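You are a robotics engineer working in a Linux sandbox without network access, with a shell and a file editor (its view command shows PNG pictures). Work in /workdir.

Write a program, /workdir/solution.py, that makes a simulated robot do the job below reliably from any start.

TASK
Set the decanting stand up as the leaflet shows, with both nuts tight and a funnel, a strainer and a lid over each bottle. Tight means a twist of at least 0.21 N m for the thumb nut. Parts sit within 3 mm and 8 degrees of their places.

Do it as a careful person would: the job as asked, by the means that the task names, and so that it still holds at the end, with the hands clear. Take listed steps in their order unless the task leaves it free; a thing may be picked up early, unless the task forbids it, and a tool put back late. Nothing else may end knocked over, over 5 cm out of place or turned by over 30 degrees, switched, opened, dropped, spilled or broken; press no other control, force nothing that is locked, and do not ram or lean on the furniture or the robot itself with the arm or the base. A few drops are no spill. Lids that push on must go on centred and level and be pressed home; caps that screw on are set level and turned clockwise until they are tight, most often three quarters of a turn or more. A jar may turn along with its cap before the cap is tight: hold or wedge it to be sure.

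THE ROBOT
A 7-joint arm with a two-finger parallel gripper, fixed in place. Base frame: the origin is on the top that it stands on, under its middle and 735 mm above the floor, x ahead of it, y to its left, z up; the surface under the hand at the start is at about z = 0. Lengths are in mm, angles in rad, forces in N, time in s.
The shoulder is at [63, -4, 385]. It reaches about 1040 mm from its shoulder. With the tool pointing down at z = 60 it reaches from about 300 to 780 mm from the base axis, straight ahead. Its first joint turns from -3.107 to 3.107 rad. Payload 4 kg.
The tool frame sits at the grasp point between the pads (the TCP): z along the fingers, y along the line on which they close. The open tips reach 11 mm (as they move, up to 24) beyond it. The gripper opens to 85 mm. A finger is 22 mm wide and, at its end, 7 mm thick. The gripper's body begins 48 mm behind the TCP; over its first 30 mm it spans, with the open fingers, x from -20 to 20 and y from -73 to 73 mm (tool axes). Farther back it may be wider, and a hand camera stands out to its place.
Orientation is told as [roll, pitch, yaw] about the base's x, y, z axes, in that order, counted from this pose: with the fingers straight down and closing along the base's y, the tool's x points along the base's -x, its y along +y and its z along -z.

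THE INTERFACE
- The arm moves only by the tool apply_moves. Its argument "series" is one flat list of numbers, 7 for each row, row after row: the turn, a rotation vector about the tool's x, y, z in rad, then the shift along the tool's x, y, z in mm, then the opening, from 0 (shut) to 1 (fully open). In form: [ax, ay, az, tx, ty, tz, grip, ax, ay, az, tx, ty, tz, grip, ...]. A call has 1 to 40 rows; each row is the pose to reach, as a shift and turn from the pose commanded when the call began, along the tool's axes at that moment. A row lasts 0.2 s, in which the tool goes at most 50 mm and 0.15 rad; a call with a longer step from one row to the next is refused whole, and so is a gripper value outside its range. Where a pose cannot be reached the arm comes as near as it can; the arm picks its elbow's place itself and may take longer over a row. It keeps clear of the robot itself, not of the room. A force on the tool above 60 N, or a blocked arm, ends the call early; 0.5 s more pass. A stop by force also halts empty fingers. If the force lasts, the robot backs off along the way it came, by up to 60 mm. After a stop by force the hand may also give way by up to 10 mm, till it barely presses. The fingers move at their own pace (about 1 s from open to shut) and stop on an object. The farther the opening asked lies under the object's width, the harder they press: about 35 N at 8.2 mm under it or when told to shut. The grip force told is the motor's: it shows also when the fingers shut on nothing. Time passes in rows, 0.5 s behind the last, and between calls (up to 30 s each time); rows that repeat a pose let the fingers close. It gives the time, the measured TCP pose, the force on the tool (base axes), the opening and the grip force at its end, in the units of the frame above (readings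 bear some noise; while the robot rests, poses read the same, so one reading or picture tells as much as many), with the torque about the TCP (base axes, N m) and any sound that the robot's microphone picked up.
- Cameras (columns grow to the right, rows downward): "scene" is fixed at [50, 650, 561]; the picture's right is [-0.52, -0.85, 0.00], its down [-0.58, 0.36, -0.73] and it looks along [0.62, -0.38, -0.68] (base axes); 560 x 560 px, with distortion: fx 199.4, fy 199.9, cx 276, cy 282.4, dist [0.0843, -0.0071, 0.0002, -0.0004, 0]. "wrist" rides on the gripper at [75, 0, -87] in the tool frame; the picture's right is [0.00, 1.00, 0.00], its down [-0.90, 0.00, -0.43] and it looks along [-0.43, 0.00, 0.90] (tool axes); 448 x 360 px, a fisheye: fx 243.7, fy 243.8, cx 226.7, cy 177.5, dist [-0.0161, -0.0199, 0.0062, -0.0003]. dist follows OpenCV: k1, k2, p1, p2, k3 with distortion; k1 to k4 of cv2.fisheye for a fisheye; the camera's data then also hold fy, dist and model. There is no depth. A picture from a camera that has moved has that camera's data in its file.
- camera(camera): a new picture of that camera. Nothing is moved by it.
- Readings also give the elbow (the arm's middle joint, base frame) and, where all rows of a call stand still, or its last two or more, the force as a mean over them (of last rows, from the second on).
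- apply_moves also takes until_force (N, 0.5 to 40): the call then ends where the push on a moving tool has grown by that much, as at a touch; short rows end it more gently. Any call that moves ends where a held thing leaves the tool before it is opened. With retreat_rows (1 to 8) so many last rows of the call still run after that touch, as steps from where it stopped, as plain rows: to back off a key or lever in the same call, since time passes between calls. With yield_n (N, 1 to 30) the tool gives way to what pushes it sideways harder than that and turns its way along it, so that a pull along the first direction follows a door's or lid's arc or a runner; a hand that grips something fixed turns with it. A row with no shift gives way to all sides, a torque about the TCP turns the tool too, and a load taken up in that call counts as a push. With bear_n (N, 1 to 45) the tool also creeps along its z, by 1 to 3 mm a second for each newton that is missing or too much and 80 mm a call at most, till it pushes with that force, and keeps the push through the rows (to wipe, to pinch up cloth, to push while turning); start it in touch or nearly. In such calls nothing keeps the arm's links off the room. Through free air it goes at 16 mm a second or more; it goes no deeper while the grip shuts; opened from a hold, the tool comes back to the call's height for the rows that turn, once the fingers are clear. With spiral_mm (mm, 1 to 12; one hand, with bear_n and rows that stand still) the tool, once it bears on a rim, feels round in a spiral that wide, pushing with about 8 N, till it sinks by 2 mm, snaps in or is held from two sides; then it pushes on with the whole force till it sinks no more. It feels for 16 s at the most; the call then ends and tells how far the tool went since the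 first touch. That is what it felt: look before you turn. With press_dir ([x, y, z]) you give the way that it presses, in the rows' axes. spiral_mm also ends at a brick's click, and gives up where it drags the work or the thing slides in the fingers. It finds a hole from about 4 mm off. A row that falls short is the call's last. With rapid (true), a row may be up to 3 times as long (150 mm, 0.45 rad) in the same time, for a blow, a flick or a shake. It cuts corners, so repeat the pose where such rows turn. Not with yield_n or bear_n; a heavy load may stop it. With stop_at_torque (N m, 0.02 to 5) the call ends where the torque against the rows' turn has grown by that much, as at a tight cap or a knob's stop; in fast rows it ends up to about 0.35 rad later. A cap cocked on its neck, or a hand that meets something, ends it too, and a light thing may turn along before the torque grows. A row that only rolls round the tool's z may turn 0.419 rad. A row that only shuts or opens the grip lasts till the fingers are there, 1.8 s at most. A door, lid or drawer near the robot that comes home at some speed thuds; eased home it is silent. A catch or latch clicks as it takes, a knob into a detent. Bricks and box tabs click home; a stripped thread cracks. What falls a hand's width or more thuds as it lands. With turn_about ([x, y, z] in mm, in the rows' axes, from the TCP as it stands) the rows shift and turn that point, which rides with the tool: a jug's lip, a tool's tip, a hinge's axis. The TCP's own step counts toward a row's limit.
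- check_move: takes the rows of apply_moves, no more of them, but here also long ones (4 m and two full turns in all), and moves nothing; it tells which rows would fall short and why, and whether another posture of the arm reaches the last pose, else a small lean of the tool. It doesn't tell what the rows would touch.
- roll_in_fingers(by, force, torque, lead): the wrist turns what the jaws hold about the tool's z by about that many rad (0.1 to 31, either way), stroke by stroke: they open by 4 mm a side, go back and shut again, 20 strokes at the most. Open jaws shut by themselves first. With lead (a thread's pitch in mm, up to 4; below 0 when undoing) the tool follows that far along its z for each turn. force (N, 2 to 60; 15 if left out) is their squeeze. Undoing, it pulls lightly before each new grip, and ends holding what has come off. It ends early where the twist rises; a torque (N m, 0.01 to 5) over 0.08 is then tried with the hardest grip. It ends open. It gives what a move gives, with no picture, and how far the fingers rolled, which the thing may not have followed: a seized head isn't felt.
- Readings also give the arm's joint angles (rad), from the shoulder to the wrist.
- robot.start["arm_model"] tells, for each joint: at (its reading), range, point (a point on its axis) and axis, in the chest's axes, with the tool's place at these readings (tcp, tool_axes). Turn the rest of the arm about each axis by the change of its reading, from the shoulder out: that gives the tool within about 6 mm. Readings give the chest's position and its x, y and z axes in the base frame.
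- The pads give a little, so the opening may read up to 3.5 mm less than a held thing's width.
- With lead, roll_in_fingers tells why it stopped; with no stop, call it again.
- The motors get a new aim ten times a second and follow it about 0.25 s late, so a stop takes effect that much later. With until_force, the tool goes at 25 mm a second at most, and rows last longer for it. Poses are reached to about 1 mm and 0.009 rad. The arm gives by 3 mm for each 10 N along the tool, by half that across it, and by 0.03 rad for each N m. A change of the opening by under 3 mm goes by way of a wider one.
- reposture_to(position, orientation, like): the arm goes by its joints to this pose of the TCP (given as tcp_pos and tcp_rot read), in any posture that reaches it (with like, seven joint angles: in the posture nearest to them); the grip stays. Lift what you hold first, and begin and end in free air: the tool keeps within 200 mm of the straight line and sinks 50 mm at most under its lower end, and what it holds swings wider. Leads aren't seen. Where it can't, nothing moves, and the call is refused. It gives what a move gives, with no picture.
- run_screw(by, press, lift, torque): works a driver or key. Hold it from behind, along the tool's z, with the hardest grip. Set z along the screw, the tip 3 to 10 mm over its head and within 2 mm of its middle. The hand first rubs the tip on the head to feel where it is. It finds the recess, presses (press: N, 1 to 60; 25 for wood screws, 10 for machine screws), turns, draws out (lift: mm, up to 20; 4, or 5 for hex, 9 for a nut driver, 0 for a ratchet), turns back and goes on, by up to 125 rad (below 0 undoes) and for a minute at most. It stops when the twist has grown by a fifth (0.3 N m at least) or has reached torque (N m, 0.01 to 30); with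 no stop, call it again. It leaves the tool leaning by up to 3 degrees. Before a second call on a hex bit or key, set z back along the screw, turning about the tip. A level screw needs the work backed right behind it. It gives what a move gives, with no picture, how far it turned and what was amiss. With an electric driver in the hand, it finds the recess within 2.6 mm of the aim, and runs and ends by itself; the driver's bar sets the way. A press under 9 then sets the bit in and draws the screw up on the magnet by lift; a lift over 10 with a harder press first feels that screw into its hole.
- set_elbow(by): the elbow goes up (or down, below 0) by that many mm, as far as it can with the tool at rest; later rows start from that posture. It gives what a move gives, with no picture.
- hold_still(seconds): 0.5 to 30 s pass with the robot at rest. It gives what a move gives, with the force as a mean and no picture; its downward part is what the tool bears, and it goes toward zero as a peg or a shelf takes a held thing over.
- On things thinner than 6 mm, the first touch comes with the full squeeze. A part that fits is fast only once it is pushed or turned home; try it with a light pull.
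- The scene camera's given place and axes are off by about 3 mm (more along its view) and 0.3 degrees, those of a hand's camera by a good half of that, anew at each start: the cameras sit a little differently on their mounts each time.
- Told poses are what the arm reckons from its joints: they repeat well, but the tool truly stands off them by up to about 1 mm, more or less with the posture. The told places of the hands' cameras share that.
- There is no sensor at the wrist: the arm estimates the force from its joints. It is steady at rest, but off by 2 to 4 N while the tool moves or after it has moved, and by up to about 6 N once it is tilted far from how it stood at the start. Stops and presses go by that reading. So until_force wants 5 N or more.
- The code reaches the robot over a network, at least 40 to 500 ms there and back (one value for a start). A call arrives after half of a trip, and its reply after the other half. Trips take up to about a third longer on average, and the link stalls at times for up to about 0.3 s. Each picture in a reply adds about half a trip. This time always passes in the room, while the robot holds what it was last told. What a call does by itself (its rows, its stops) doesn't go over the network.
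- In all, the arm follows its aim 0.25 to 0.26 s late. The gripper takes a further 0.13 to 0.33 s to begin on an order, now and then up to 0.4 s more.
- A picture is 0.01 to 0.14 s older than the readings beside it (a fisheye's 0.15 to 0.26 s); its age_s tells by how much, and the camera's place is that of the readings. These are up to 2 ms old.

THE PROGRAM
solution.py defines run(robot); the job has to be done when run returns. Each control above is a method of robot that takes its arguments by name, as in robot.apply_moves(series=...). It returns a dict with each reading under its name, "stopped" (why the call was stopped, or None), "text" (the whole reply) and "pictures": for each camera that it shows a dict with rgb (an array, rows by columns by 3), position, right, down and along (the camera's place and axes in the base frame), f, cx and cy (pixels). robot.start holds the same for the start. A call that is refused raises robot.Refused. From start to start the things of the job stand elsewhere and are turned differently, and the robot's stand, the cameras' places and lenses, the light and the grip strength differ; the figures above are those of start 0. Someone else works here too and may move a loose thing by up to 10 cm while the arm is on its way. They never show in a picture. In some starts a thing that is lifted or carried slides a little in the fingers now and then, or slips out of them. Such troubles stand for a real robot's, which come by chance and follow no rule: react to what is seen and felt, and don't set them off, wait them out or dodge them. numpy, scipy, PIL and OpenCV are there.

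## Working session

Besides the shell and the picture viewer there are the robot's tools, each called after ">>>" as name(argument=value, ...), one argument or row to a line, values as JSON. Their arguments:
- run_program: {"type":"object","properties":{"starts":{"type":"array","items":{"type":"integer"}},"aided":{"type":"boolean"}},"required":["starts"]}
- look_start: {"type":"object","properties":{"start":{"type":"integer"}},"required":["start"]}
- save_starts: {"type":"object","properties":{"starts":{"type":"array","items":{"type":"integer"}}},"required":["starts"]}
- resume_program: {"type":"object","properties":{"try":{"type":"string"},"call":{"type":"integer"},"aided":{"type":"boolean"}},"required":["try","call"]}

Start 0 reads:
t: 0.0
tcp_pos: [373.3, 293.7, 325.4]
tcp_rot: [0.002, 0.0, 0.0]
contact_force: [0.0, 0.0, 0.0]
moment: [0.0, 0.0, 0.0]
opening: 85.2
gripper_force: 0.1
joint angles: [0.625, 0.372, -0.171, 1.677, 0.068, 1.096, 2.325]
elbow: [186.0, 84.1, 776.9]
chest position: [-0.1, -0.0, 384.7]
chest axes: [[1.0, 0.0, 0.0], [0.0, 1.0, 0.0], [0.0, 0.0, 1.0]]
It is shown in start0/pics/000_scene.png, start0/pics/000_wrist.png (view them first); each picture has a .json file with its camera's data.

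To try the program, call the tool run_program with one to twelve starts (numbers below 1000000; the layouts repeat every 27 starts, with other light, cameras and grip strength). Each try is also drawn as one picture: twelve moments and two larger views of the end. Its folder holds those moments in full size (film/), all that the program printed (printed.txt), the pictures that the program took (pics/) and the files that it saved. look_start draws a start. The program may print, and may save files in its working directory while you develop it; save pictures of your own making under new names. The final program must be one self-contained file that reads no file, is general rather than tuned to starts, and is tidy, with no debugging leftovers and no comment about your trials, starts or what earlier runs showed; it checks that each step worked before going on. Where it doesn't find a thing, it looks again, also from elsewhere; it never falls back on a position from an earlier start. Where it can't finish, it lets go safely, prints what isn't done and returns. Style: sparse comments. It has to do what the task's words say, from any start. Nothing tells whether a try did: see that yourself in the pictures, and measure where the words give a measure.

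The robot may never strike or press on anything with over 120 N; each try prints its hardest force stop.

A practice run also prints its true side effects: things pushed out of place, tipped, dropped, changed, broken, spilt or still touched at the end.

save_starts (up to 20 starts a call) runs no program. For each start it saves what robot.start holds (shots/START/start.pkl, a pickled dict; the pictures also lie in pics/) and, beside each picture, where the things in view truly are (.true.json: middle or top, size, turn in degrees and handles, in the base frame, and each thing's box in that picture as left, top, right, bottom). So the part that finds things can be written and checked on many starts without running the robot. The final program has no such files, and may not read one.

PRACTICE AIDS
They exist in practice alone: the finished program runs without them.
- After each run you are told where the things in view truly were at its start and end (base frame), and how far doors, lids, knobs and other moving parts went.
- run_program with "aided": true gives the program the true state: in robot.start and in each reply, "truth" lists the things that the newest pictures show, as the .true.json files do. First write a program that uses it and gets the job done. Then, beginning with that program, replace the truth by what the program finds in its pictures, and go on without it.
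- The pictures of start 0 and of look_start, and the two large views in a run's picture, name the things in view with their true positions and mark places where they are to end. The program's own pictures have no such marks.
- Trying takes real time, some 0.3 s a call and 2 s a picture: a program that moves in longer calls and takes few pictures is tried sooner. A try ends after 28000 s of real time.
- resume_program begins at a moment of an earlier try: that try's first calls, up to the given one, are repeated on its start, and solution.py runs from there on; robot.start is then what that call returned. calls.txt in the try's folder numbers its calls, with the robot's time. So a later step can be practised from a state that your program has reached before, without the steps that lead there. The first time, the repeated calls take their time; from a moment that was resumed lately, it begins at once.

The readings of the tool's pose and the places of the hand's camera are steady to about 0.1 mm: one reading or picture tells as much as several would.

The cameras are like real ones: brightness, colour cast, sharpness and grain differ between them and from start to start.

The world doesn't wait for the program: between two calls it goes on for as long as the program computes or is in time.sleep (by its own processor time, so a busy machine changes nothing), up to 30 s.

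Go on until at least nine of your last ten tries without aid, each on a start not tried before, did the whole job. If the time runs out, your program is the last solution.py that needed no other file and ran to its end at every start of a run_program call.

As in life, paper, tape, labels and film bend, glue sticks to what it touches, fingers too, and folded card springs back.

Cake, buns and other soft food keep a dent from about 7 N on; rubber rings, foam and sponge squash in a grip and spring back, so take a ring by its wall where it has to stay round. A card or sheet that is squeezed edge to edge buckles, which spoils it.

```bash
cd /workdir; ls -laR . | head -60; cat start0/pics/*.json; nproc; free -g; python3 -c "import cv2, numpy, scipy; print(cv2.__version__, numpy.__version__, scipy.__version__)"
```

```text
.:
total 16
drwxr-xr-x  4 agent agent 4096 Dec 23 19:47 .
drwxr-xr-x 22 root  root  4096 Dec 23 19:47 ..
drwxr-xr-x  2 agent agent 4096 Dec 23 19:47 pics
drwxr-xr-x  3 agent agent 4096 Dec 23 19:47 start0

./pics:
total 8
drwxr-xr-x 2 agent agent 4096 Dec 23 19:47 .
drwxr-xr-x 4 agent agent 4096 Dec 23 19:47 ..

./start0:
total 12
drwxr-xr-x 3 agent agent 4096 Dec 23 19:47 .
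drwxr-xr-x 4 agent agent 4096 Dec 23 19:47 ..
drwxr-xr-x 2 agent agent 4096 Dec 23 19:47 pics

./start0/pics:
total 592
drwxr-xr-x 2 agent agent   4096 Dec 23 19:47 .
drwxr-xr-x 3 agent agent   4096 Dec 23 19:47 ..
-rw-r--r-- 1 agent agent    273 Jan  1  1970 000_scene.json
-rw-r--r-- 1 agent agent 332184 Jan  1  1970 000_scene.png
-rw-r--r-- 1 agent agent    270 Jan  1  1970 000_wrist.json
-rw-r--r-- 1 agent agent 251253 Jan  1  1970 000_wrist.png
{"position": [50.0, 650.0, 561.0], "right": [-0.5214, -0.8533, 0.0], "down": [-0.5824, 0.3559, -0.7308], "along": [0.6236, -0.381, -0.6826], "f": 199.4, "cx": 276.0, "cy": 282.4, "fy": 199.9, "dist": [0.0843, -0.0071, 0.0002, -0.0004, 0], "model": "radial", "age_s": 0.119}{"position": [298.5, 294.6, 413.0], "right": [0.0013, 1.0, 0.0026], "down": [0.9024, -0.0023, 0.4311], "along": [0.4311, 0.0018, -0.9024], "f": 243.7, "cx": 226.7, "cy": 177.5, "fy": 243.8, "dist": [-0.0161, -0.0199, 0.0062, -0.0003], "model": "fisheye", "age_s": 0.189}2
               total        used        free      shared  buff/cache   available
Mem:               3           0           3           0           0           3
Swap:              0           0           0
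4.12.0 2.3.5 1.16.1
```

View /workdir/start0/pics/000_scene.png

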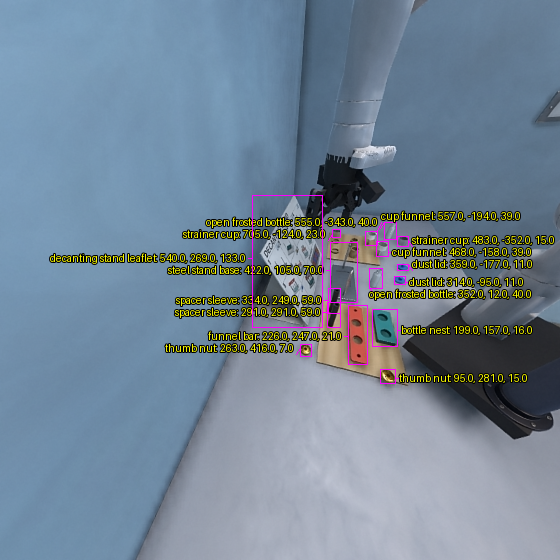

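View /workdir/start0/pics/000_wrist.png

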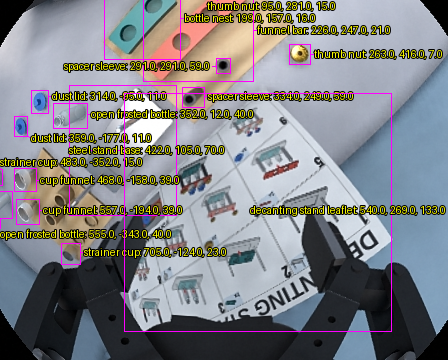

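>>> save_starts(
  starts=[0,1,2,3,4,5,6,7,8,9,10,11,12,13,14,15,16,17,18,19],
)

```text
shots/0: start.pkl, pics/000_scene.true.json, pics/000_wrist.true.json
shots/1: start.pkl, pics/000_scene.true.json, pics/000_wrist.true.json
shots/2: start.pkl, pics/000_scene.true.json, pics/000_wrist.true.json
shots/3: start.pkl, pics/000_scene.true.json, pics/000_wrist.true.json
shots/4: start.pkl, pics/000_scene.true.json, pics/000_wrist.true.json
shots/5: start.pkl, pics/000_scene.true.json, pics/000_wrist.true.json
shots/6: start.pkl, pics/000_scene.true.json, pics/000_wrist.true.json
shots/7: start.pkl, pics/000_scene.true.json, pics/000_wrist.true.json
shots/8: start.pkl, pics/000_scene.true.json, pics/000_wrist.true.json
shots/9: start.pkl, pics/000_scene.true.json, pics/000_wrist.true.json
shots/10: start.pkl, pics/000_scene.true.json, pics/000_wrist.true.json
shots/11: start.pkl, pics/000_scene.true.json, pics/000_wrist.true.json
shots/12: start.pkl, pics/000_scene.true.json, pics/000_wrist.true.json
shots/13: start.pkl, pics/000_scene.true.json, pics/000_wrist.true.json
shots/14: start.pkl, pics/000_scene.true.json, pics/000_wrist.true.json
shots/15: start.pkl, pics/000_scene.true.json, pics/000_wrist.true.json
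shots/16: start.pkl, pics/000_scene.true.json, pics/000_wrist.true.json
shots/17: start.pkl, pics/000_scene.true.json, pics/000_wrist.true.json
shots/18: start.pkl, pics/000_scene.true.json, pics/000_wrist.true.json
shots/19: start.pkl, pics/000_scene.true.json, pics/000_wrist.true.json
```

```bash
cd /workdir; ls shots/0 shots/0/pics; cat shots/0/pics/000_scene.true.json; echo; python3 -c "
import pickle
d=pickle.load(open('shots/0/start.pkl','rb'))
for k,v in d.items():
    if k=='pictures':
        for c,p in v.items(): print(c,{a:(b if a!='rgb' else b.shape) for a,b in p.items()})
    else: print(k,repr(v))
"; pip list 2>/dev/null; which gcc g++ cc
```

```text
shots/0:
pics
start.pkl

shots/0/pics:
000_scene.json
000_scene.png
000_scene.true.json
000_wrist.json
000_wrist.png
000_wrist.true.json
{"time_s": 0.0, "things": [{"name": "steel stand base", "centre": [422.0, 105.0, 70.0], "size": [200.0, 90.0, 139.0], "yaw": -44.0, "tilt": 0, "foot_top_z": [0.0, 139.0], "box": [330, 242, 357, 302]}, {"name": "bottle nest", "centre": [199.0, 157.0, 16.0], "size": [120.0, 52.0, 16.0], "yaw": -45.0, "tilt": 0, "foot_top_z": [8.0, 24.0], "box": [372, 309, 397, 346]}, {"name": "funnel bar", "centre": [226.0, 247.0, 21.0], "size": [200.0, 42.0, 8.0], "yaw": -45.0, "tilt": 0, "foot_top_z": [17.0, 25.0], "box": [348, 305, 367, 364]}, {"name": "spacer sleeve", "centre": [334.0, 249.0, 59.0], "size": [18.0, 18.0, 102.0], "yaw": -45.0, "tilt": 0, "foot_top_z": [8.0, 110.0], "box": [328, 288, 340, 313]}, {"name": "open frosted bottle", "centre": [555.0, -343.0, 40.0], "size": [28.0, 28.0, 80.0], "yaw": 8.0, "tilt": 0, "foot_top_z": [0.0, 80.0], "box": [384, 222, 396, 239]}, {"name": "cup funnel", "centre": [468.0, -158.0, 39.0], "size": [43.0, 43.0, 62.0], "yaw": -101.0, "tilt": 0, "foot_top_z":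 [8.0, 70.0], "box": [376, 241, 388, 256]}, {"name": "strainer cup", "centre": [705.0, -124.0, 23.0], "size": [37.0, 37.0, 29.0], "yaw": -31.0, "tilt": 0, "foot_top_z": [8.0, 37.0], "box": [332, 229, 340, 237]}, {"name": "dust lid", "centre": [314.0, -95.0, 11.0], "size": [40.0, 40.0, 22.0], "yaw": 133.0, "tilt": 0, "foot_top_z": [0.0, 22.0], "box": [394, 276, 405, 284]}, {"name": "spacer sleeve", "centre": [291.0, 291.0, 59.0], "size": [18.0, 18.0, 102.0], "yaw": -45.0, "tilt": 0, "foot_top_z": [8.0, 110.0], "box": [327, 302, 340, 327]}, {"name": "open frosted bottle", "centre": [352.0, 12.0, 40.0], "size": [28.0, 28.0, 80.0], "yaw": -140.0, "tilt": 0, "foot_top_z": [0.0, 80.0], "box": [369, 268, 382, 288]}, {"name": "cup funnel", "centre": [557.0, -194.0, 39.0], "size": [43.0, 43.0, 62.0], "yaw": 25.0, "tilt": 0, "foot_top_z": [8.0, 70.0], "box": [365, 231, 377, 245]}, {"name": "strainer cup", "centre": [483.0, -352.0, 15.0], "size": [37.0, 37.0, 29.0], "yaw": -41.0, "tilt": 0, "foot_top_z": [0.0, 29.0], "box": [397, 236, 408, 246]}, {"name": "dust lid", "centre": [359.0, -177.0, 11.0], "size": [40.0, 40.0, 22.0], "yaw": 56.0, "tilt": 0, "foot_top_z": [0.0, 22.0], "box": [397, 264, 408, 270]}, {"name": "thumb nut", "centre": [95.0, 281.0, 15.0], "size": [30.0, 30.0, 14.0], "yaw": -132.0, "tilt": 0, "foot_top_z": [8.0, 22.0], "box": [380, 369, 395, 383]}, {"name": "thumb nut", "centre": [263.0, 416.0, 7.0], "size": [30.0, 30.0, 14.0], "yaw": -69.0, "tilt": 0, "foot_top_z": [0.0, 14.0], "box": [300, 344, 311, 356]}, {"name": "decanting stand leaflet", "centre": [540.0, 269.0, 133.0], "size": [420.0, 193.0, 265.0], "yaw": -47.0, "tilt": 0, "foot_top_z": [0.0, 265.0], "box": [252, 195, 322, 327]}]}
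stopped None
text 't: 0.0\ntcp_pos: [373.3, 293.7, 325.4]\ntcp_rot: [0.002, 0.0, 0.0]\ncontact_force: [0.0, 0.0, 0.0]\nmoment: [0.0, 0.0, 0.0]\nopening: 85.2\ngripper_force: 0.1\njoint angles: [0.625, 0.372, -0.171, 1.677, 0.068, 1.096, 2.325]\nelbow: [186.0, 84.1, 776.9]\nchest position: [-0.1, -0.0, 384.7]\nchest axes: [[1.0, 0.0, 0.0], [0.0, 1.0, 0.0], [0.0, 0.0, 1.0]]'
t 0.0
tcp_pos [373.3, 293.7, 325.4]
tcp_rot [0.002, 0.0, 0.0]
contact_force [0.0, 0.0, 0.0]
moment [0.0, 0.0, 0.0]
opening 85.2
gripper_force 0.1
joint angles [0.625, 0.372, -0.171, 1.677, 0.068, 1.096, 2.325]
elbow [186.0, 84.1, 776.9]
chest position [-0.1, -0.0, 384.7]
chest axes [[1.0, 0.0, 0.0], [0.0, 1.0, 0.0], [0.0, 0.0, 1.0]]
scene {'position': array([ 50., 650., 561.]), 'right': array([-0.5214, -0.8533,  0.    ]), 'down': array([-0.5824,  0.3559, -0.7308]), 'along': array([ 0.6236, -0.381 , -0.6826]), 'f': 199.4, 'cx': 276.0, 'cy': 282.4, 'fy': 199.9, 'dist': array([ 0.0843, -0.0071,  0.0002, -0.0004,  0.    ]), 'model': 'radial', 'age_s': 0.119, 'rgb': (560, 560, 3)}
wrist {'position': array([298.5, 294.6, 413. ]), 'right': array([0.0013, 1.    , 0.0026]), 'down': array([ 0.9024, -0.0023,  0.4311]), 'along': array([ 0.4311,  0.0018, -0.9024]), 'f': 243.7, 'cx': 226.7, 'cy': 177.5, 'fy': 243.8, 'dist': array([-0.0161, -0.0199,  0.0062, -0.0003]), 'model': 'fisheye', 'age_s': 0.189, 'rgb': (360, 448, 3)}
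arm_model {'at': [0.62553, 0.37106, -0.17087, 1.67761, 0.06859, 1.09694, 2.3246], 'range': [[-3.05433, 3.05433], [-2.19911, 2.19911], [-3.05433, 3.05433], [0.03491, 2.53073], [-3.05433, 3.05433], [-2.04204, 2.04204], [-3.05433, 3.05433]], 'point': [[60.0, 0.0, -128.3], [63.1, -4.4, 0.0], [128.7, 35.1, 196.1], [186.1, 84.3, 392.5], [308.7, 224.1, 298.2], [373.2, 293.0, 250.0], [373.2, 293.4, 82.5]], 'axis': [[0.0, 0.0, 1.0], [-0.5855, 0.8107, 0.0], [-0.294, -0.2123, -0.9319], [-0.7055, 0.7061, 0.0617], [-0.6099, -0.6491, 0.4547], [-0.7285, 0.685, 0.0007], [-0.0008, -0.0018, 1.0]], 'slides': [False, False, False, False, False, False, False], 'tcp': [373.3, 293.7, -59.5], 'tool_axes': [[-1.0, 0.0008, -0.0008], [0.0008, 1.0, 0.0018], [0.0008, 0.0018, -1.0]]}which: no gcc in (/usr/local/sbin:/usr/local/bin:/usr/sbin:/usr/bin:/sbin:/bin)
which: no g++ in (/usr/local/sbin:/usr/local/bin:/usr/sbin:/usr/bin:/sbin:/bin)
which: no cc in (/usr/local/sbin:/usr/local/bin:/usr/sbin:/usr/bin:/sbin:/bin)
```

```bash
cd /workdir; mkdir -p tmp; python3 -c "
import cv2,numpy as np
ims=[cv2.imread(f'shots/{i}/pics/000_scene.png') for i in range(12)]
cv2.imwrite('tmp/a.png',np.vstack([np.hstack(ims[r*3:r*3+3]) for r in range(2)]))
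ims=[cv2.imread(f'shots/{i}/pics/000_wrist.png') for i in range(12)]
cv2.imwrite('tmp/b.png',np.vstack([np.hstack(ims[r*4:r*4+4]) for r in range(3)]))
"
python3 - <<'E'
import json,pickle
for s in range(20):
    d=json.load(open(f'/workdir/shots/{s}/pics/000_scene.true.json'))
    st=pickle.load(open(f'/workdir/shots/{s}/start.pkl','rb'))
    print(s,st['tcp_pos'],st['tcp_rot'],st['pictures']['scene']['position'],len(d['things']))
    if s<6:
      for t in d['things']: print('   ',t['name'],t['centre'],t['size'],t['yaw'],t['tilt'],t['foot_top_z'],{k:v for k,v in t.items() if k not in('name','centre','size','yaw','tilt','foot_top_z','box')})
E
```

```text
0 [373.3, 293.7, 325.4] [0.002, 0.0, 0.0] [ 50. 650. 561.] 16
    steel stand base [422.0, 105.0, 70.0] [200.0, 90.0, 139.0] -44.0 0 [0.0, 139.0] {}
    bottle nest [199.0, 157.0, 16.0] [120.0, 52.0, 16.0] -45.0 0 [8.0, 24.0] {}
    funnel bar [226.0, 247.0, 21.0] [200.0, 42.0, 8.0] -45.0 0 [17.0, 25.0] {}
    spacer sleeve [334.0, 249.0, 59.0] [18.0, 18.0, 102.0] -45.0 0 [8.0, 110.0] {}
    open frosted bottle [555.0, -343.0, 40.0] [28.0, 28.0, 80.0] 8.0 0 [0.0, 80.0] {}
    cup funnel [468.0, -158.0, 39.0] [43.0, 43.0, 62.0] -101.0 0 [8.0, 70.0] {}
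    strainer cup [705.0, -124.0, 23.0] [37.0, 37.0, 29.0] -31.0 0 [8.0, 37.0] {}
    dust lid [314.0, -95.0, 11.0] [40.0, 40.0, 22.0] 133.0 0 [0.0, 22.0] {}
    spacer sleeve [291.0, 291.0, 59.0] [18.0, 18.0, 102.0] -45.0 0 [8.0, 110.0] {}
    open frosted bottle [352.0, 12.0, 40.0] [28.0, 28.0, 80.0] -140.0 0 [0.0, 80.0] {}
    cup funnel [557.0, -194.0, 39.0] [43.0, 43.0, 62.0] 25.0 0 [8.0, 70.0] {}
    strainer cup [483.0, -352.0, 15.0] [37.0, 37.0, 29.0] -41.0 0 [0.0, 29.0] {}
    dust lid [359.0, -177.0, 11.0] [40.0, 40.0, 22.0] 56.0 0 [0.0, 22.0] {}
    thumb nut [95.0, 281.0, 15.0] [30.0, 30.0, 14.0] -132.0 0 [8.0, 22.0] {}
    thumb nut [263.0, 416.0, 7.0] [30.0, 30.0, 14.0] -69.0 0 [0.0, 14.0] {}
    decanting stand leaflet [540.0, 269.0, 133.0] [420.0, 193.0, 265.0] -47.0 0 [0.0, 265.0] {}
1 [523.8, 74.5, 329.9] [0.002, -0.002, 0.002] [400.  500.  560.9] 16
    steel stand base [327.0, 310.0, 70.0] [200.0, 90.0, 139.0] -4.0 0 [0.0, 139.0] {}
    bottle nest [130.0, 252.0, 16.0] [120.0, 52.0, 16.0] 0.0 0 [8.0, 24.0] {}
    funnel bar [85.0, 335.0, 21.0] [200.0, 42.0, 8.0] 0.0 0 [17.0, 25.0] {}
    spacer sleeve [160.0, 412.0, 59.0] [18.0, 18.0, 102.0] 0.0 0 [8.0, 110.0] {}
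    open frosted bottle [663.0, 517.0, 40.0] [28.0, 28.0, 80.0] -170.0 0 [0.0, 80.0] {}
    cup funnel [546.0, 384.0, 39.0] [43.0, 43.0, 62.0] 45.0 0 [8.0, 70.0] {}
    strainer cup [567.0, 130.0, 15.0] [37.0, 37.0, 29.0] 33.0 0 [0.0, 29.0] {}
    dust lid [306.0, 411.0, 11.0] [40.0, 40.0, 22.0] -151.0 0 [0.0, 22.0] {}
    spacer sleeve [100.0, 412.0, 59.0] [18.0, 18.0, 102.0] 0.0 0 [8.0, 110.0] {}
    open frosted bottle [478.0, 441.0, 48.0] [28.0, 28.0, 80.0] 94.0 0 [8.0, 88.0] {}
    cup funnel [337.0, 175.0, 31.0] [43.0, 43.0, 62.0] -119.0 0 [0.0, 62.0] {}
    strainer cup [703.0, 380.0, 23.0] [37.0, 37.0, 29.0] 76.0 0 [8.0, 37.0] {}
    dust lid [705.0, 66.0, 11.0] [40.0, 40.0, 22.0] 150.0 0 [0.0, 22.0] {}
    thumb nut [214.0, 438.0, 8.0] [30.0, 30.0, 14.0] 105.0 11 [-2.0, 19.0] {}
    thumb nut [-89.0, 344.0, 7.0] [30.0, 30.0, 14.0] 86.0 0 [0.0, 14.0] {}
    second decanting stand parts board [595.0, 330.0, 25.0] [240.0, 230.0, 49.0] 0.0 0 [0.0, 49.0] {}
2 [241.1, 465.3, 330.3] [0.002, 0.0, -0.002] [ 400.  -500.   720.9] 16
    steel stand base [340.0, 330.0, 70.0] [200.0, 90.0, 139.0] 0.0 0 [0.0, 139.0] {}
    bottle nest [306.0, 131.0, 8.0] [120.0, 52.0, 16.0] 35.0 0 [0.0, 16.0] {}
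    funnel bar [60.0, 289.0, 21.0] [200.0, 42.0, 8.0] -13.0 0 [17.0, 25.0] {}
    spacer sleeve [150.0, 346.0, 59.0] [18.0, 18.0, 102.0] -13.0 0 [8.0, 110.0] {}
    open frosted bottle [417.0, 408.0, 40.0] [28.0, 28.0, 80.0] -81.0 0 [0.0, 80.0] {}
    cup funnel [780.0, 326.0, 31.0] [43.0, 43.0, 62.0] -114.0 0 [0.0, 62.0] {}
    strainer cup [605.0, 460.0, 19.0] [37.0, 37.0, 29.0] -19.0 16 [-2.0, 39.0] {}
    dust lid [667.0, 155.0, 11.0] [40.0, 40.0, 22.0] 93.0 0 [0.0, 22.0] {}
    spacer sleeve [92.0, 360.0, 59.0] [18.0, 18.0, 102.0] -13.0 0 [8.0, 110.0] {}
    open frosted bottle [320.0, 229.0, 40.0] [28.0, 28.0, 80.0] -58.0 0 [0.0, 80.0] {}
    cup funnel [524.0, 144.0, 31.0] [43.0, 43.0, 62.0] -6.0 0 [0.0, 62.0] {}
    strainer cup [702.0, 400.0, 23.0] [37.0, 37.0, 29.0] -134.0 0 [8.0, 37.0] {}
    dust lid [469.0, 278.0, 17.0] [40.0, 40.0, 22.0] -10.0 33 [-4.0, 39.0] {}
    thumb nut [-60.0, 508.0, 7.0] [30.0, 30.0, 14.0] 24.0 0 [0.0, 14.0] {}
    thumb nut [91.0, 550.0, 7.0] [30.0, 30.0, 14.0] -43.0 0 [0.0, 14.0] {}
    decanting stand leaflet [340.0, 570.0, 133.0] [420.0, 193.0, 265.0] 0.0 0 [0.0, 265.0] {}
3 [486.1, -245.5, 353.0] [-0.002, 0.0, 0.0] [  50.  -500.   560.9] 16
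    steel stand base [465.0, -9.0, 70.0] [200.0, 90.0, 139.0] -48.0 0 [0.0, 139.0] {}
    bottle nest [270.0, 86.0, 16.0] [120.0, 52.0, 16.0] -45.0 0 [8.0, 24.0] {}
    funnel bar [297.0, 177.0, 21.0] [200.0, 42.0, 8.0] -45.0 0 [17.0, 25.0] {}
    spacer sleeve [404.0, 178.0, 59.0] [18.0, 18.0, 102.0] -45.0 0 [8.0, 110.0] {}
    open frosted bottle [622.0, -64.0, 48.0] [28.0, 28.0, 80.0] 13.0 0 [8.0, 88.0] {}
    cup funnel [733.0, -143.0, 39.0] [43.0, 43.0, 62.0] -27.0 0 [8.0, 70.0] {}
    strainer cup [797.0, -179.0, 23.0] [37.0, 37.0, 29.0] -128.0 0 [8.0, 37.0] {}
    dust lid [690.0, -420.0, 11.0] [40.0, 40.0, 22.0] 165.0 0 [0.0, 22.0] {}
    spacer sleeve [362.0, 221.0, 59.0] [18.0, 18.0, 102.0] -45.0 0 [8.0, 110.0] {}
    open frosted bottle [581.0, 19.0, 40.0] [28.0, 28.0, 80.0] -165.0 0 [0.0, 80.0] {}
    cup funnel [398.0, -284.0, 31.0] [43.0, 43.0, 62.0] 171.0 0 [0.0, 62.0] {}
    strainer cup [427.0, -189.0, 15.0] [37.0, 37.0, 29.0] 13.0 0 [0.0, 29.0] {}
    dust lid [354.0, -115.0, 11.0] [40.0, 40.0, 22.0] 149.0 0 [0.0, 22.0] {}
    thumb nut [294.0, -43.0, 7.0] [30.0, 30.0, 14.0] -127.0 0 [0.0, 14.0] {}
    thumb nut [415.0, 343.0, 7.0] [30.0, 30.0, 14.0] 71.0 0 [0.0, 14.0] {}
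    second decanting stand parts board [654.0, -187.0, 25.0] [240.0, 230.0, 49.0] -45.0 0 [0.0, 49.0] {}
4 [448.3, 264.5, 352.6] [-0.002, 0.0, 0.0] [400.  500.  720.9] 16
    steel stand base [284.0, 297.0, 70.0] [200.0, 90.0, 139.0] -3.0 0 [0.0, 139.0] {}
    bottle nest [80.0, 252.0, 16.0] [120.0, 52.0, 16.0] 0.0 0 [8.0, 24.0] {}
    funnel bar [35.0, 335.0, 21.0] [200.0, 42.0, 8.0] 0.0 0 [17.0, 25.0] {}
    spacer sleeve [110.0, 412.0, 59.0] [18.0, 18.0, 102.0] 0.0 0 [8.0, 110.0] {}
    open frosted bottle [646.0, 231.0, 48.0] [28.0, 28.0, 80.0] 48.0 0 [8.0, 88.0] {}
    cup funnel [551.0, 597.0, 31.0] [43.0, 43.0, 62.0] 157.0 0 [0.0, 62.0] {}
    strainer cup [727.0, 215.0, 15.0] [37.0, 37.0, 29.0] 86.0 0 [0.0, 29.0] {}
    dust lid [266.0, 407.0, 11.0] [40.0, 40.0, 22.0] 106.0 0 [0.0, 22.0] {}
    spacer sleeve [50.0, 412.0, 59.0] [18.0, 18.0, 102.0] 0.0 0 [8.0, 110.0] {}
    open frosted bottle [606.0, 376.0, 48.0] [28.0, 28.0, 80.0] -71.0 0 [8.0, 88.0] {}
    cup funnel [542.0, 248.0, 39.0] [43.0, 43.0, 62.0] 21.0 0 [8.0, 70.0] {}
    strainer cup [661.0, 138.0, 15.0] [37.0, 37.0, 29.0] -2.0 0 [0.0, 29.0] {}
    dust lid [349.0, 175.0, 11.0] [40.0, 40.0, 22.0] -85.0 0 [0.0, 22.0] {}
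    thumb nut [254.0, 203.0, 7.0] [30.0, 30.0, 14.0] -93.0 0 [0.0, 14.0] {}
    thumb nut [-59.0, 496.0, 7.0] [30.0, 30.0, 14.0] 99.0 0 [0.0, 14.0] {}
    second decanting stand parts board [545.0, 330.0, 25.0] [240.0, 230.0, 49.0] 0.0 0 [0.0, 49.0] {}
5 [162.1, 481.8, 346.5] [0.0, 0.0, 0.0] [400.  500.  720.9] 16
    steel stand base [276.0, 315.0, 70.0] [200.0, 90.0, 139.0] 5.0 0 [0.0, 139.0] {}
    bottle nest [222.0, 175.0, 8.0] [120.0, 52.0, 16.0] -29.0 0 [0.0, 16.0] {}
    funnel bar [2.0, 268.0, 21.0] [200.0, 42.0, 8.0] -11.0 0 [17.0, 25.0] {}
    spacer sleeve [91.0, 329.0, 59.0] [18.0, 18.0, 102.0] -11.0 0 [8.0, 110.0] {}
    open frosted bottle [384.0, 338.0, 26.0] [28.0, 28.0, 80.0] 103.0 71 [-6.0, 58.0] {}
    cup funnel [347.0, 120.0, 31.0] [43.0, 43.0, 62.0] -157.0 0 [0.0, 62.0] {}
    strainer cup [727.0, 193.0, 15.0] [37.0, 37.0, 29.0] 96.0 0 [0.0, 29.0] {}
    dust lid [582.0, 227.0, 19.0] [40.0, 40.0, 22.0] -102.0 0 [8.0, 30.0] {}
    spacer sleeve [32.0, 341.0, 59.0] [18.0, 18.0, 102.0] -11.0 0 [8.0, 110.0] {}
    open frosted bottle [377.0, 443.0, 40.0] [28.0, 28.0, 80.0] -78.0 0 [0.0, 80.0] {}
    cup funnel [698.0, 444.0, 31.0] [43.0, 43.0, 62.0] 17.0 0 [0.0, 62.0] {}
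    strainer cup [745.0, 273.0, 15.0] [37.0, 37.0, 29.0] 108.0 0 [0.0, 29.0] {}
    dust lid [498.0, 166.0, 11.0] [40.0, 40.0, 22.0] -59.0 0 [0.0, 22.0] {}
    thumb nut [17.0, 484.0, 7.0] [30.0, 30.0, 14.0] 86.0 0 [0.0, 14.0] {}
    thumb nut [-80.0, 481.0, 7.0] [30.0, 30.0, 14.0] -104.0 0 [0.0, 14.0] {}
    decanting stand leaflet [283.0, 578.0, 133.0] [420.0, 193.0, 265.0] 1.0 0 [0.0, 265.0] {}
6 [184.7, 511.3, 292.0] [0.0, 0.0, 0.0] [400.  500.  560.9] 16
7 [353.9, 340.9, 337.3] [0.0, 0.0, -0.001] [220.  500.  560.9] 16
8 [414.6, 107.6, 283.5] [0.0, 0.0, 0.0] [400.  500.  560.9] 16
9 [369.9, 397.8, 290.5] [0.0, 0.0, 0.0] [ 50.  500.  560.9] 16
10 [562.2, -181.9, 262.1] [0.0, 0.0, 0.0] [  50.  -650.   560.9] 16
11 [511.0, 184.6, 297.2] [0.0, 0.0, 0.0] [220. 500. 561.] 16
12 [420.0, 345.1, 313.0] [0.0, 0.0, 0.0] [ 400.  -650.   720.9] 16
13 [266.9, 325.1, 310.4] [0.0, -0.002, 0.0] [ 400.  -500.   720.9] 16
14 [276.1, 429.1, 311.0] [0.002, 0.0, 0.0] [ 400.  -500.   720.9] 16
15 [459.1, 159.4, 268.9] [0.0, 0.0, 0.0] [ 50.  500.  560.9] 16
16 [538.5, -72.8, 265.9] [0.0, 0.0, 0.0] [ 50.  500.  560.9] 15
17 [519.6, -147.6, 261.6] [0.0, -0.002, -0.002] [400.  500.  560.9] 15
18 [573.6, 71.9, 283.7] [0.0, 0.0, 0.0] [400.  500.  560.9] 16
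19 [535.6, 94.2, 352.7] [0.0, -0.002, -0.002] [400.  500.  720.9] 16
```

View /workdir/tmp/a.png

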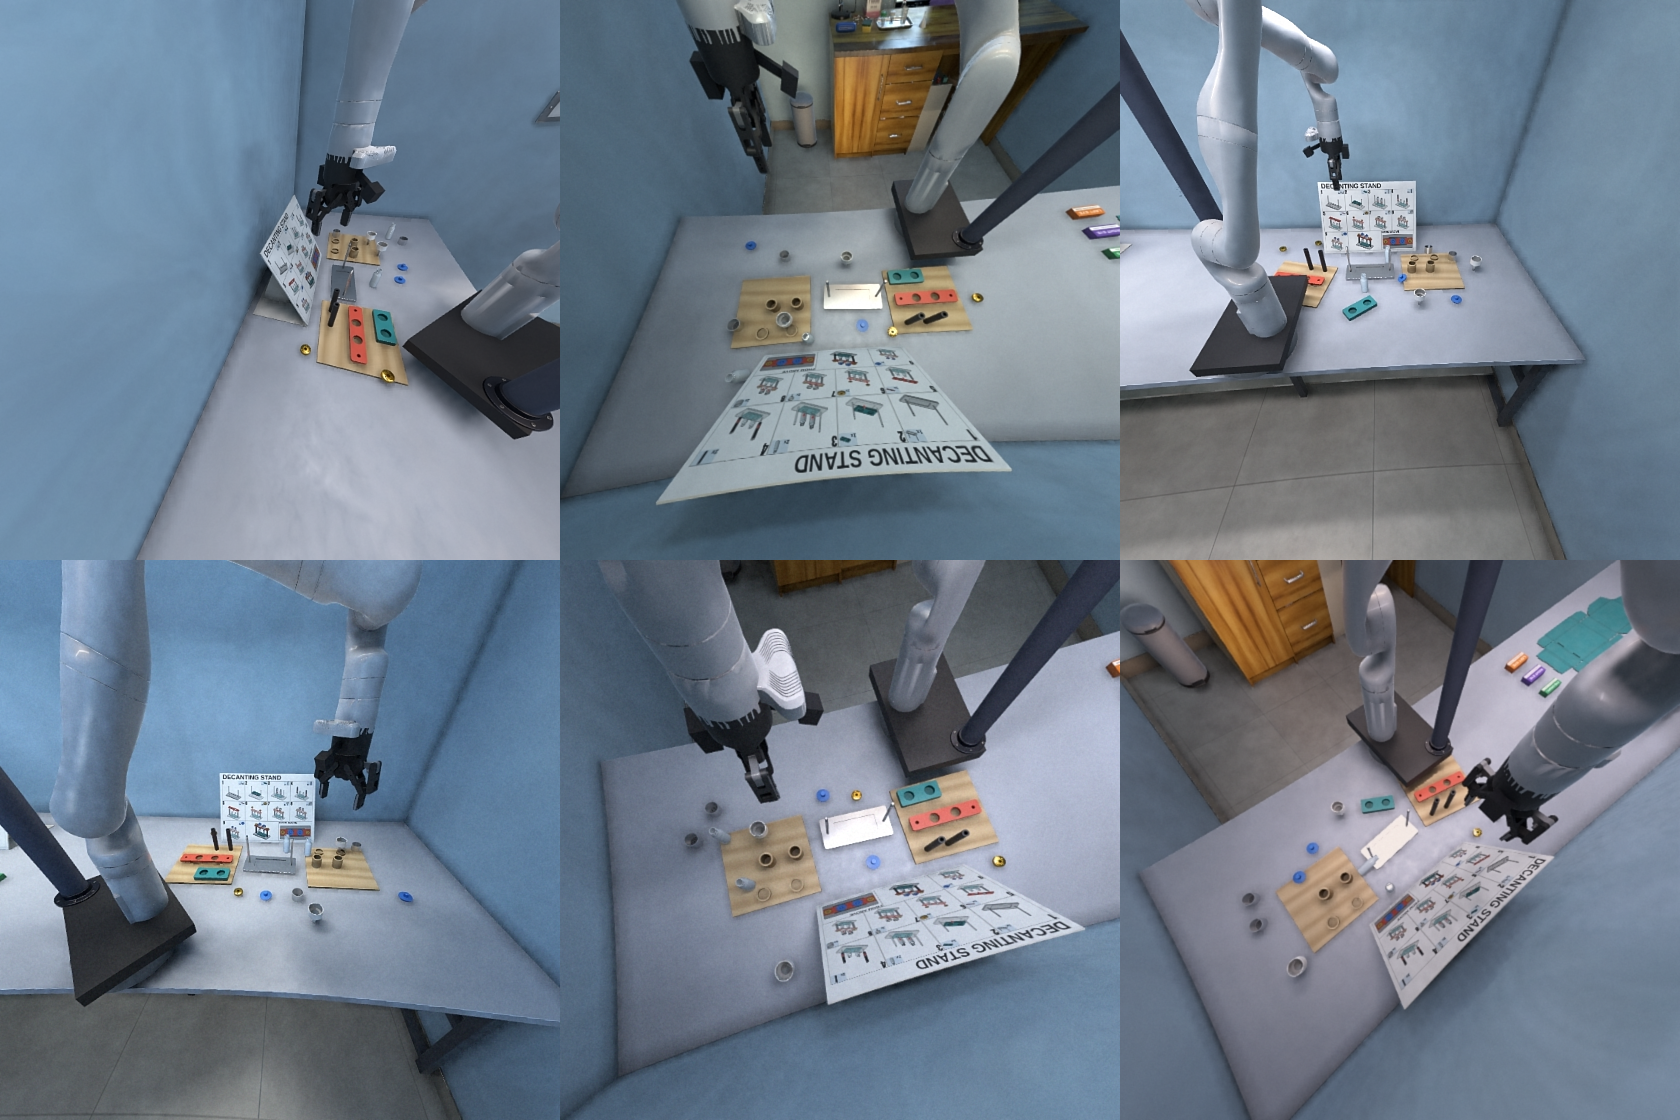

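View /workdir/tmp/b.png

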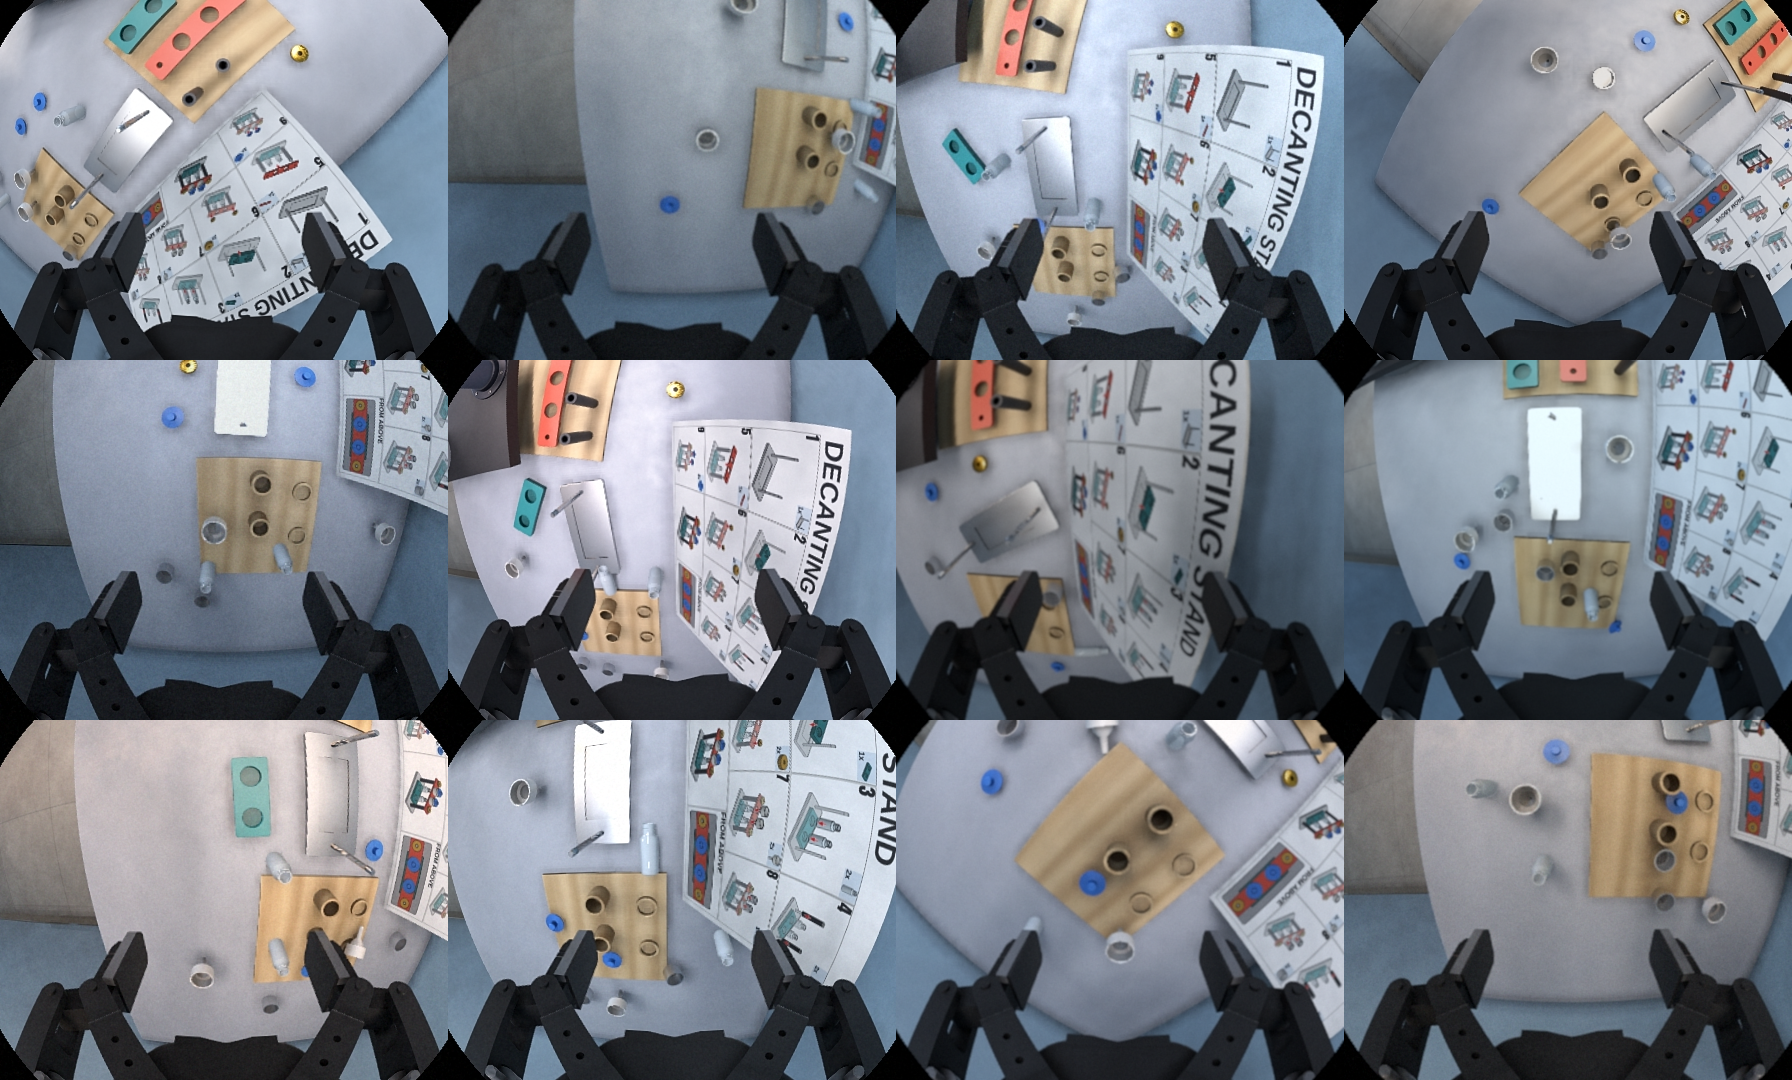

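>>> save_starts(
  starts=[20,21,22,23,24,25,26,27,28,29,32,54,59],
)

```text
shots/20: start.pkl, pics/000_scene.true.json, pics/000_wrist.true.json
shots/21: start.pkl, pics/000_scene.true.json, pics/000_wrist.true.json
shots/22: start.pkl, pics/000_scene.true.json, pics/000_wrist.true.json
shots/23: start.pkl, pics/000_scene.true.json, pics/000_wrist.true.json
shots/24: start.pkl, pics/000_scene.true.json, pics/000_wrist.true.json
shots/25: start.pkl, pics/000_scene.true.json, pics/000_wrist.true.json
shots/26: start.pkl, pics/000_scene.true.json, pics/000_wrist.true.json
shots/27: start.pkl, pics/000_scene.true.json, pics/000_wrist.true.json
shots/28: start.pkl, pics/000_scene.true.json, pics/000_wrist.true.json
shots/29: start.pkl, pics/000_scene.true.json, pics/000_wrist.true.json
shots/32: start.pkl, pics/000_scene.true.json, pics/000_wrist.true.json
shots/54: start.pkl, pics/000_scene.true.json, pics/000_wrist.true.json
shots/59: start.pkl, pics/000_scene.true.json, pics/000_wrist.true.json
```

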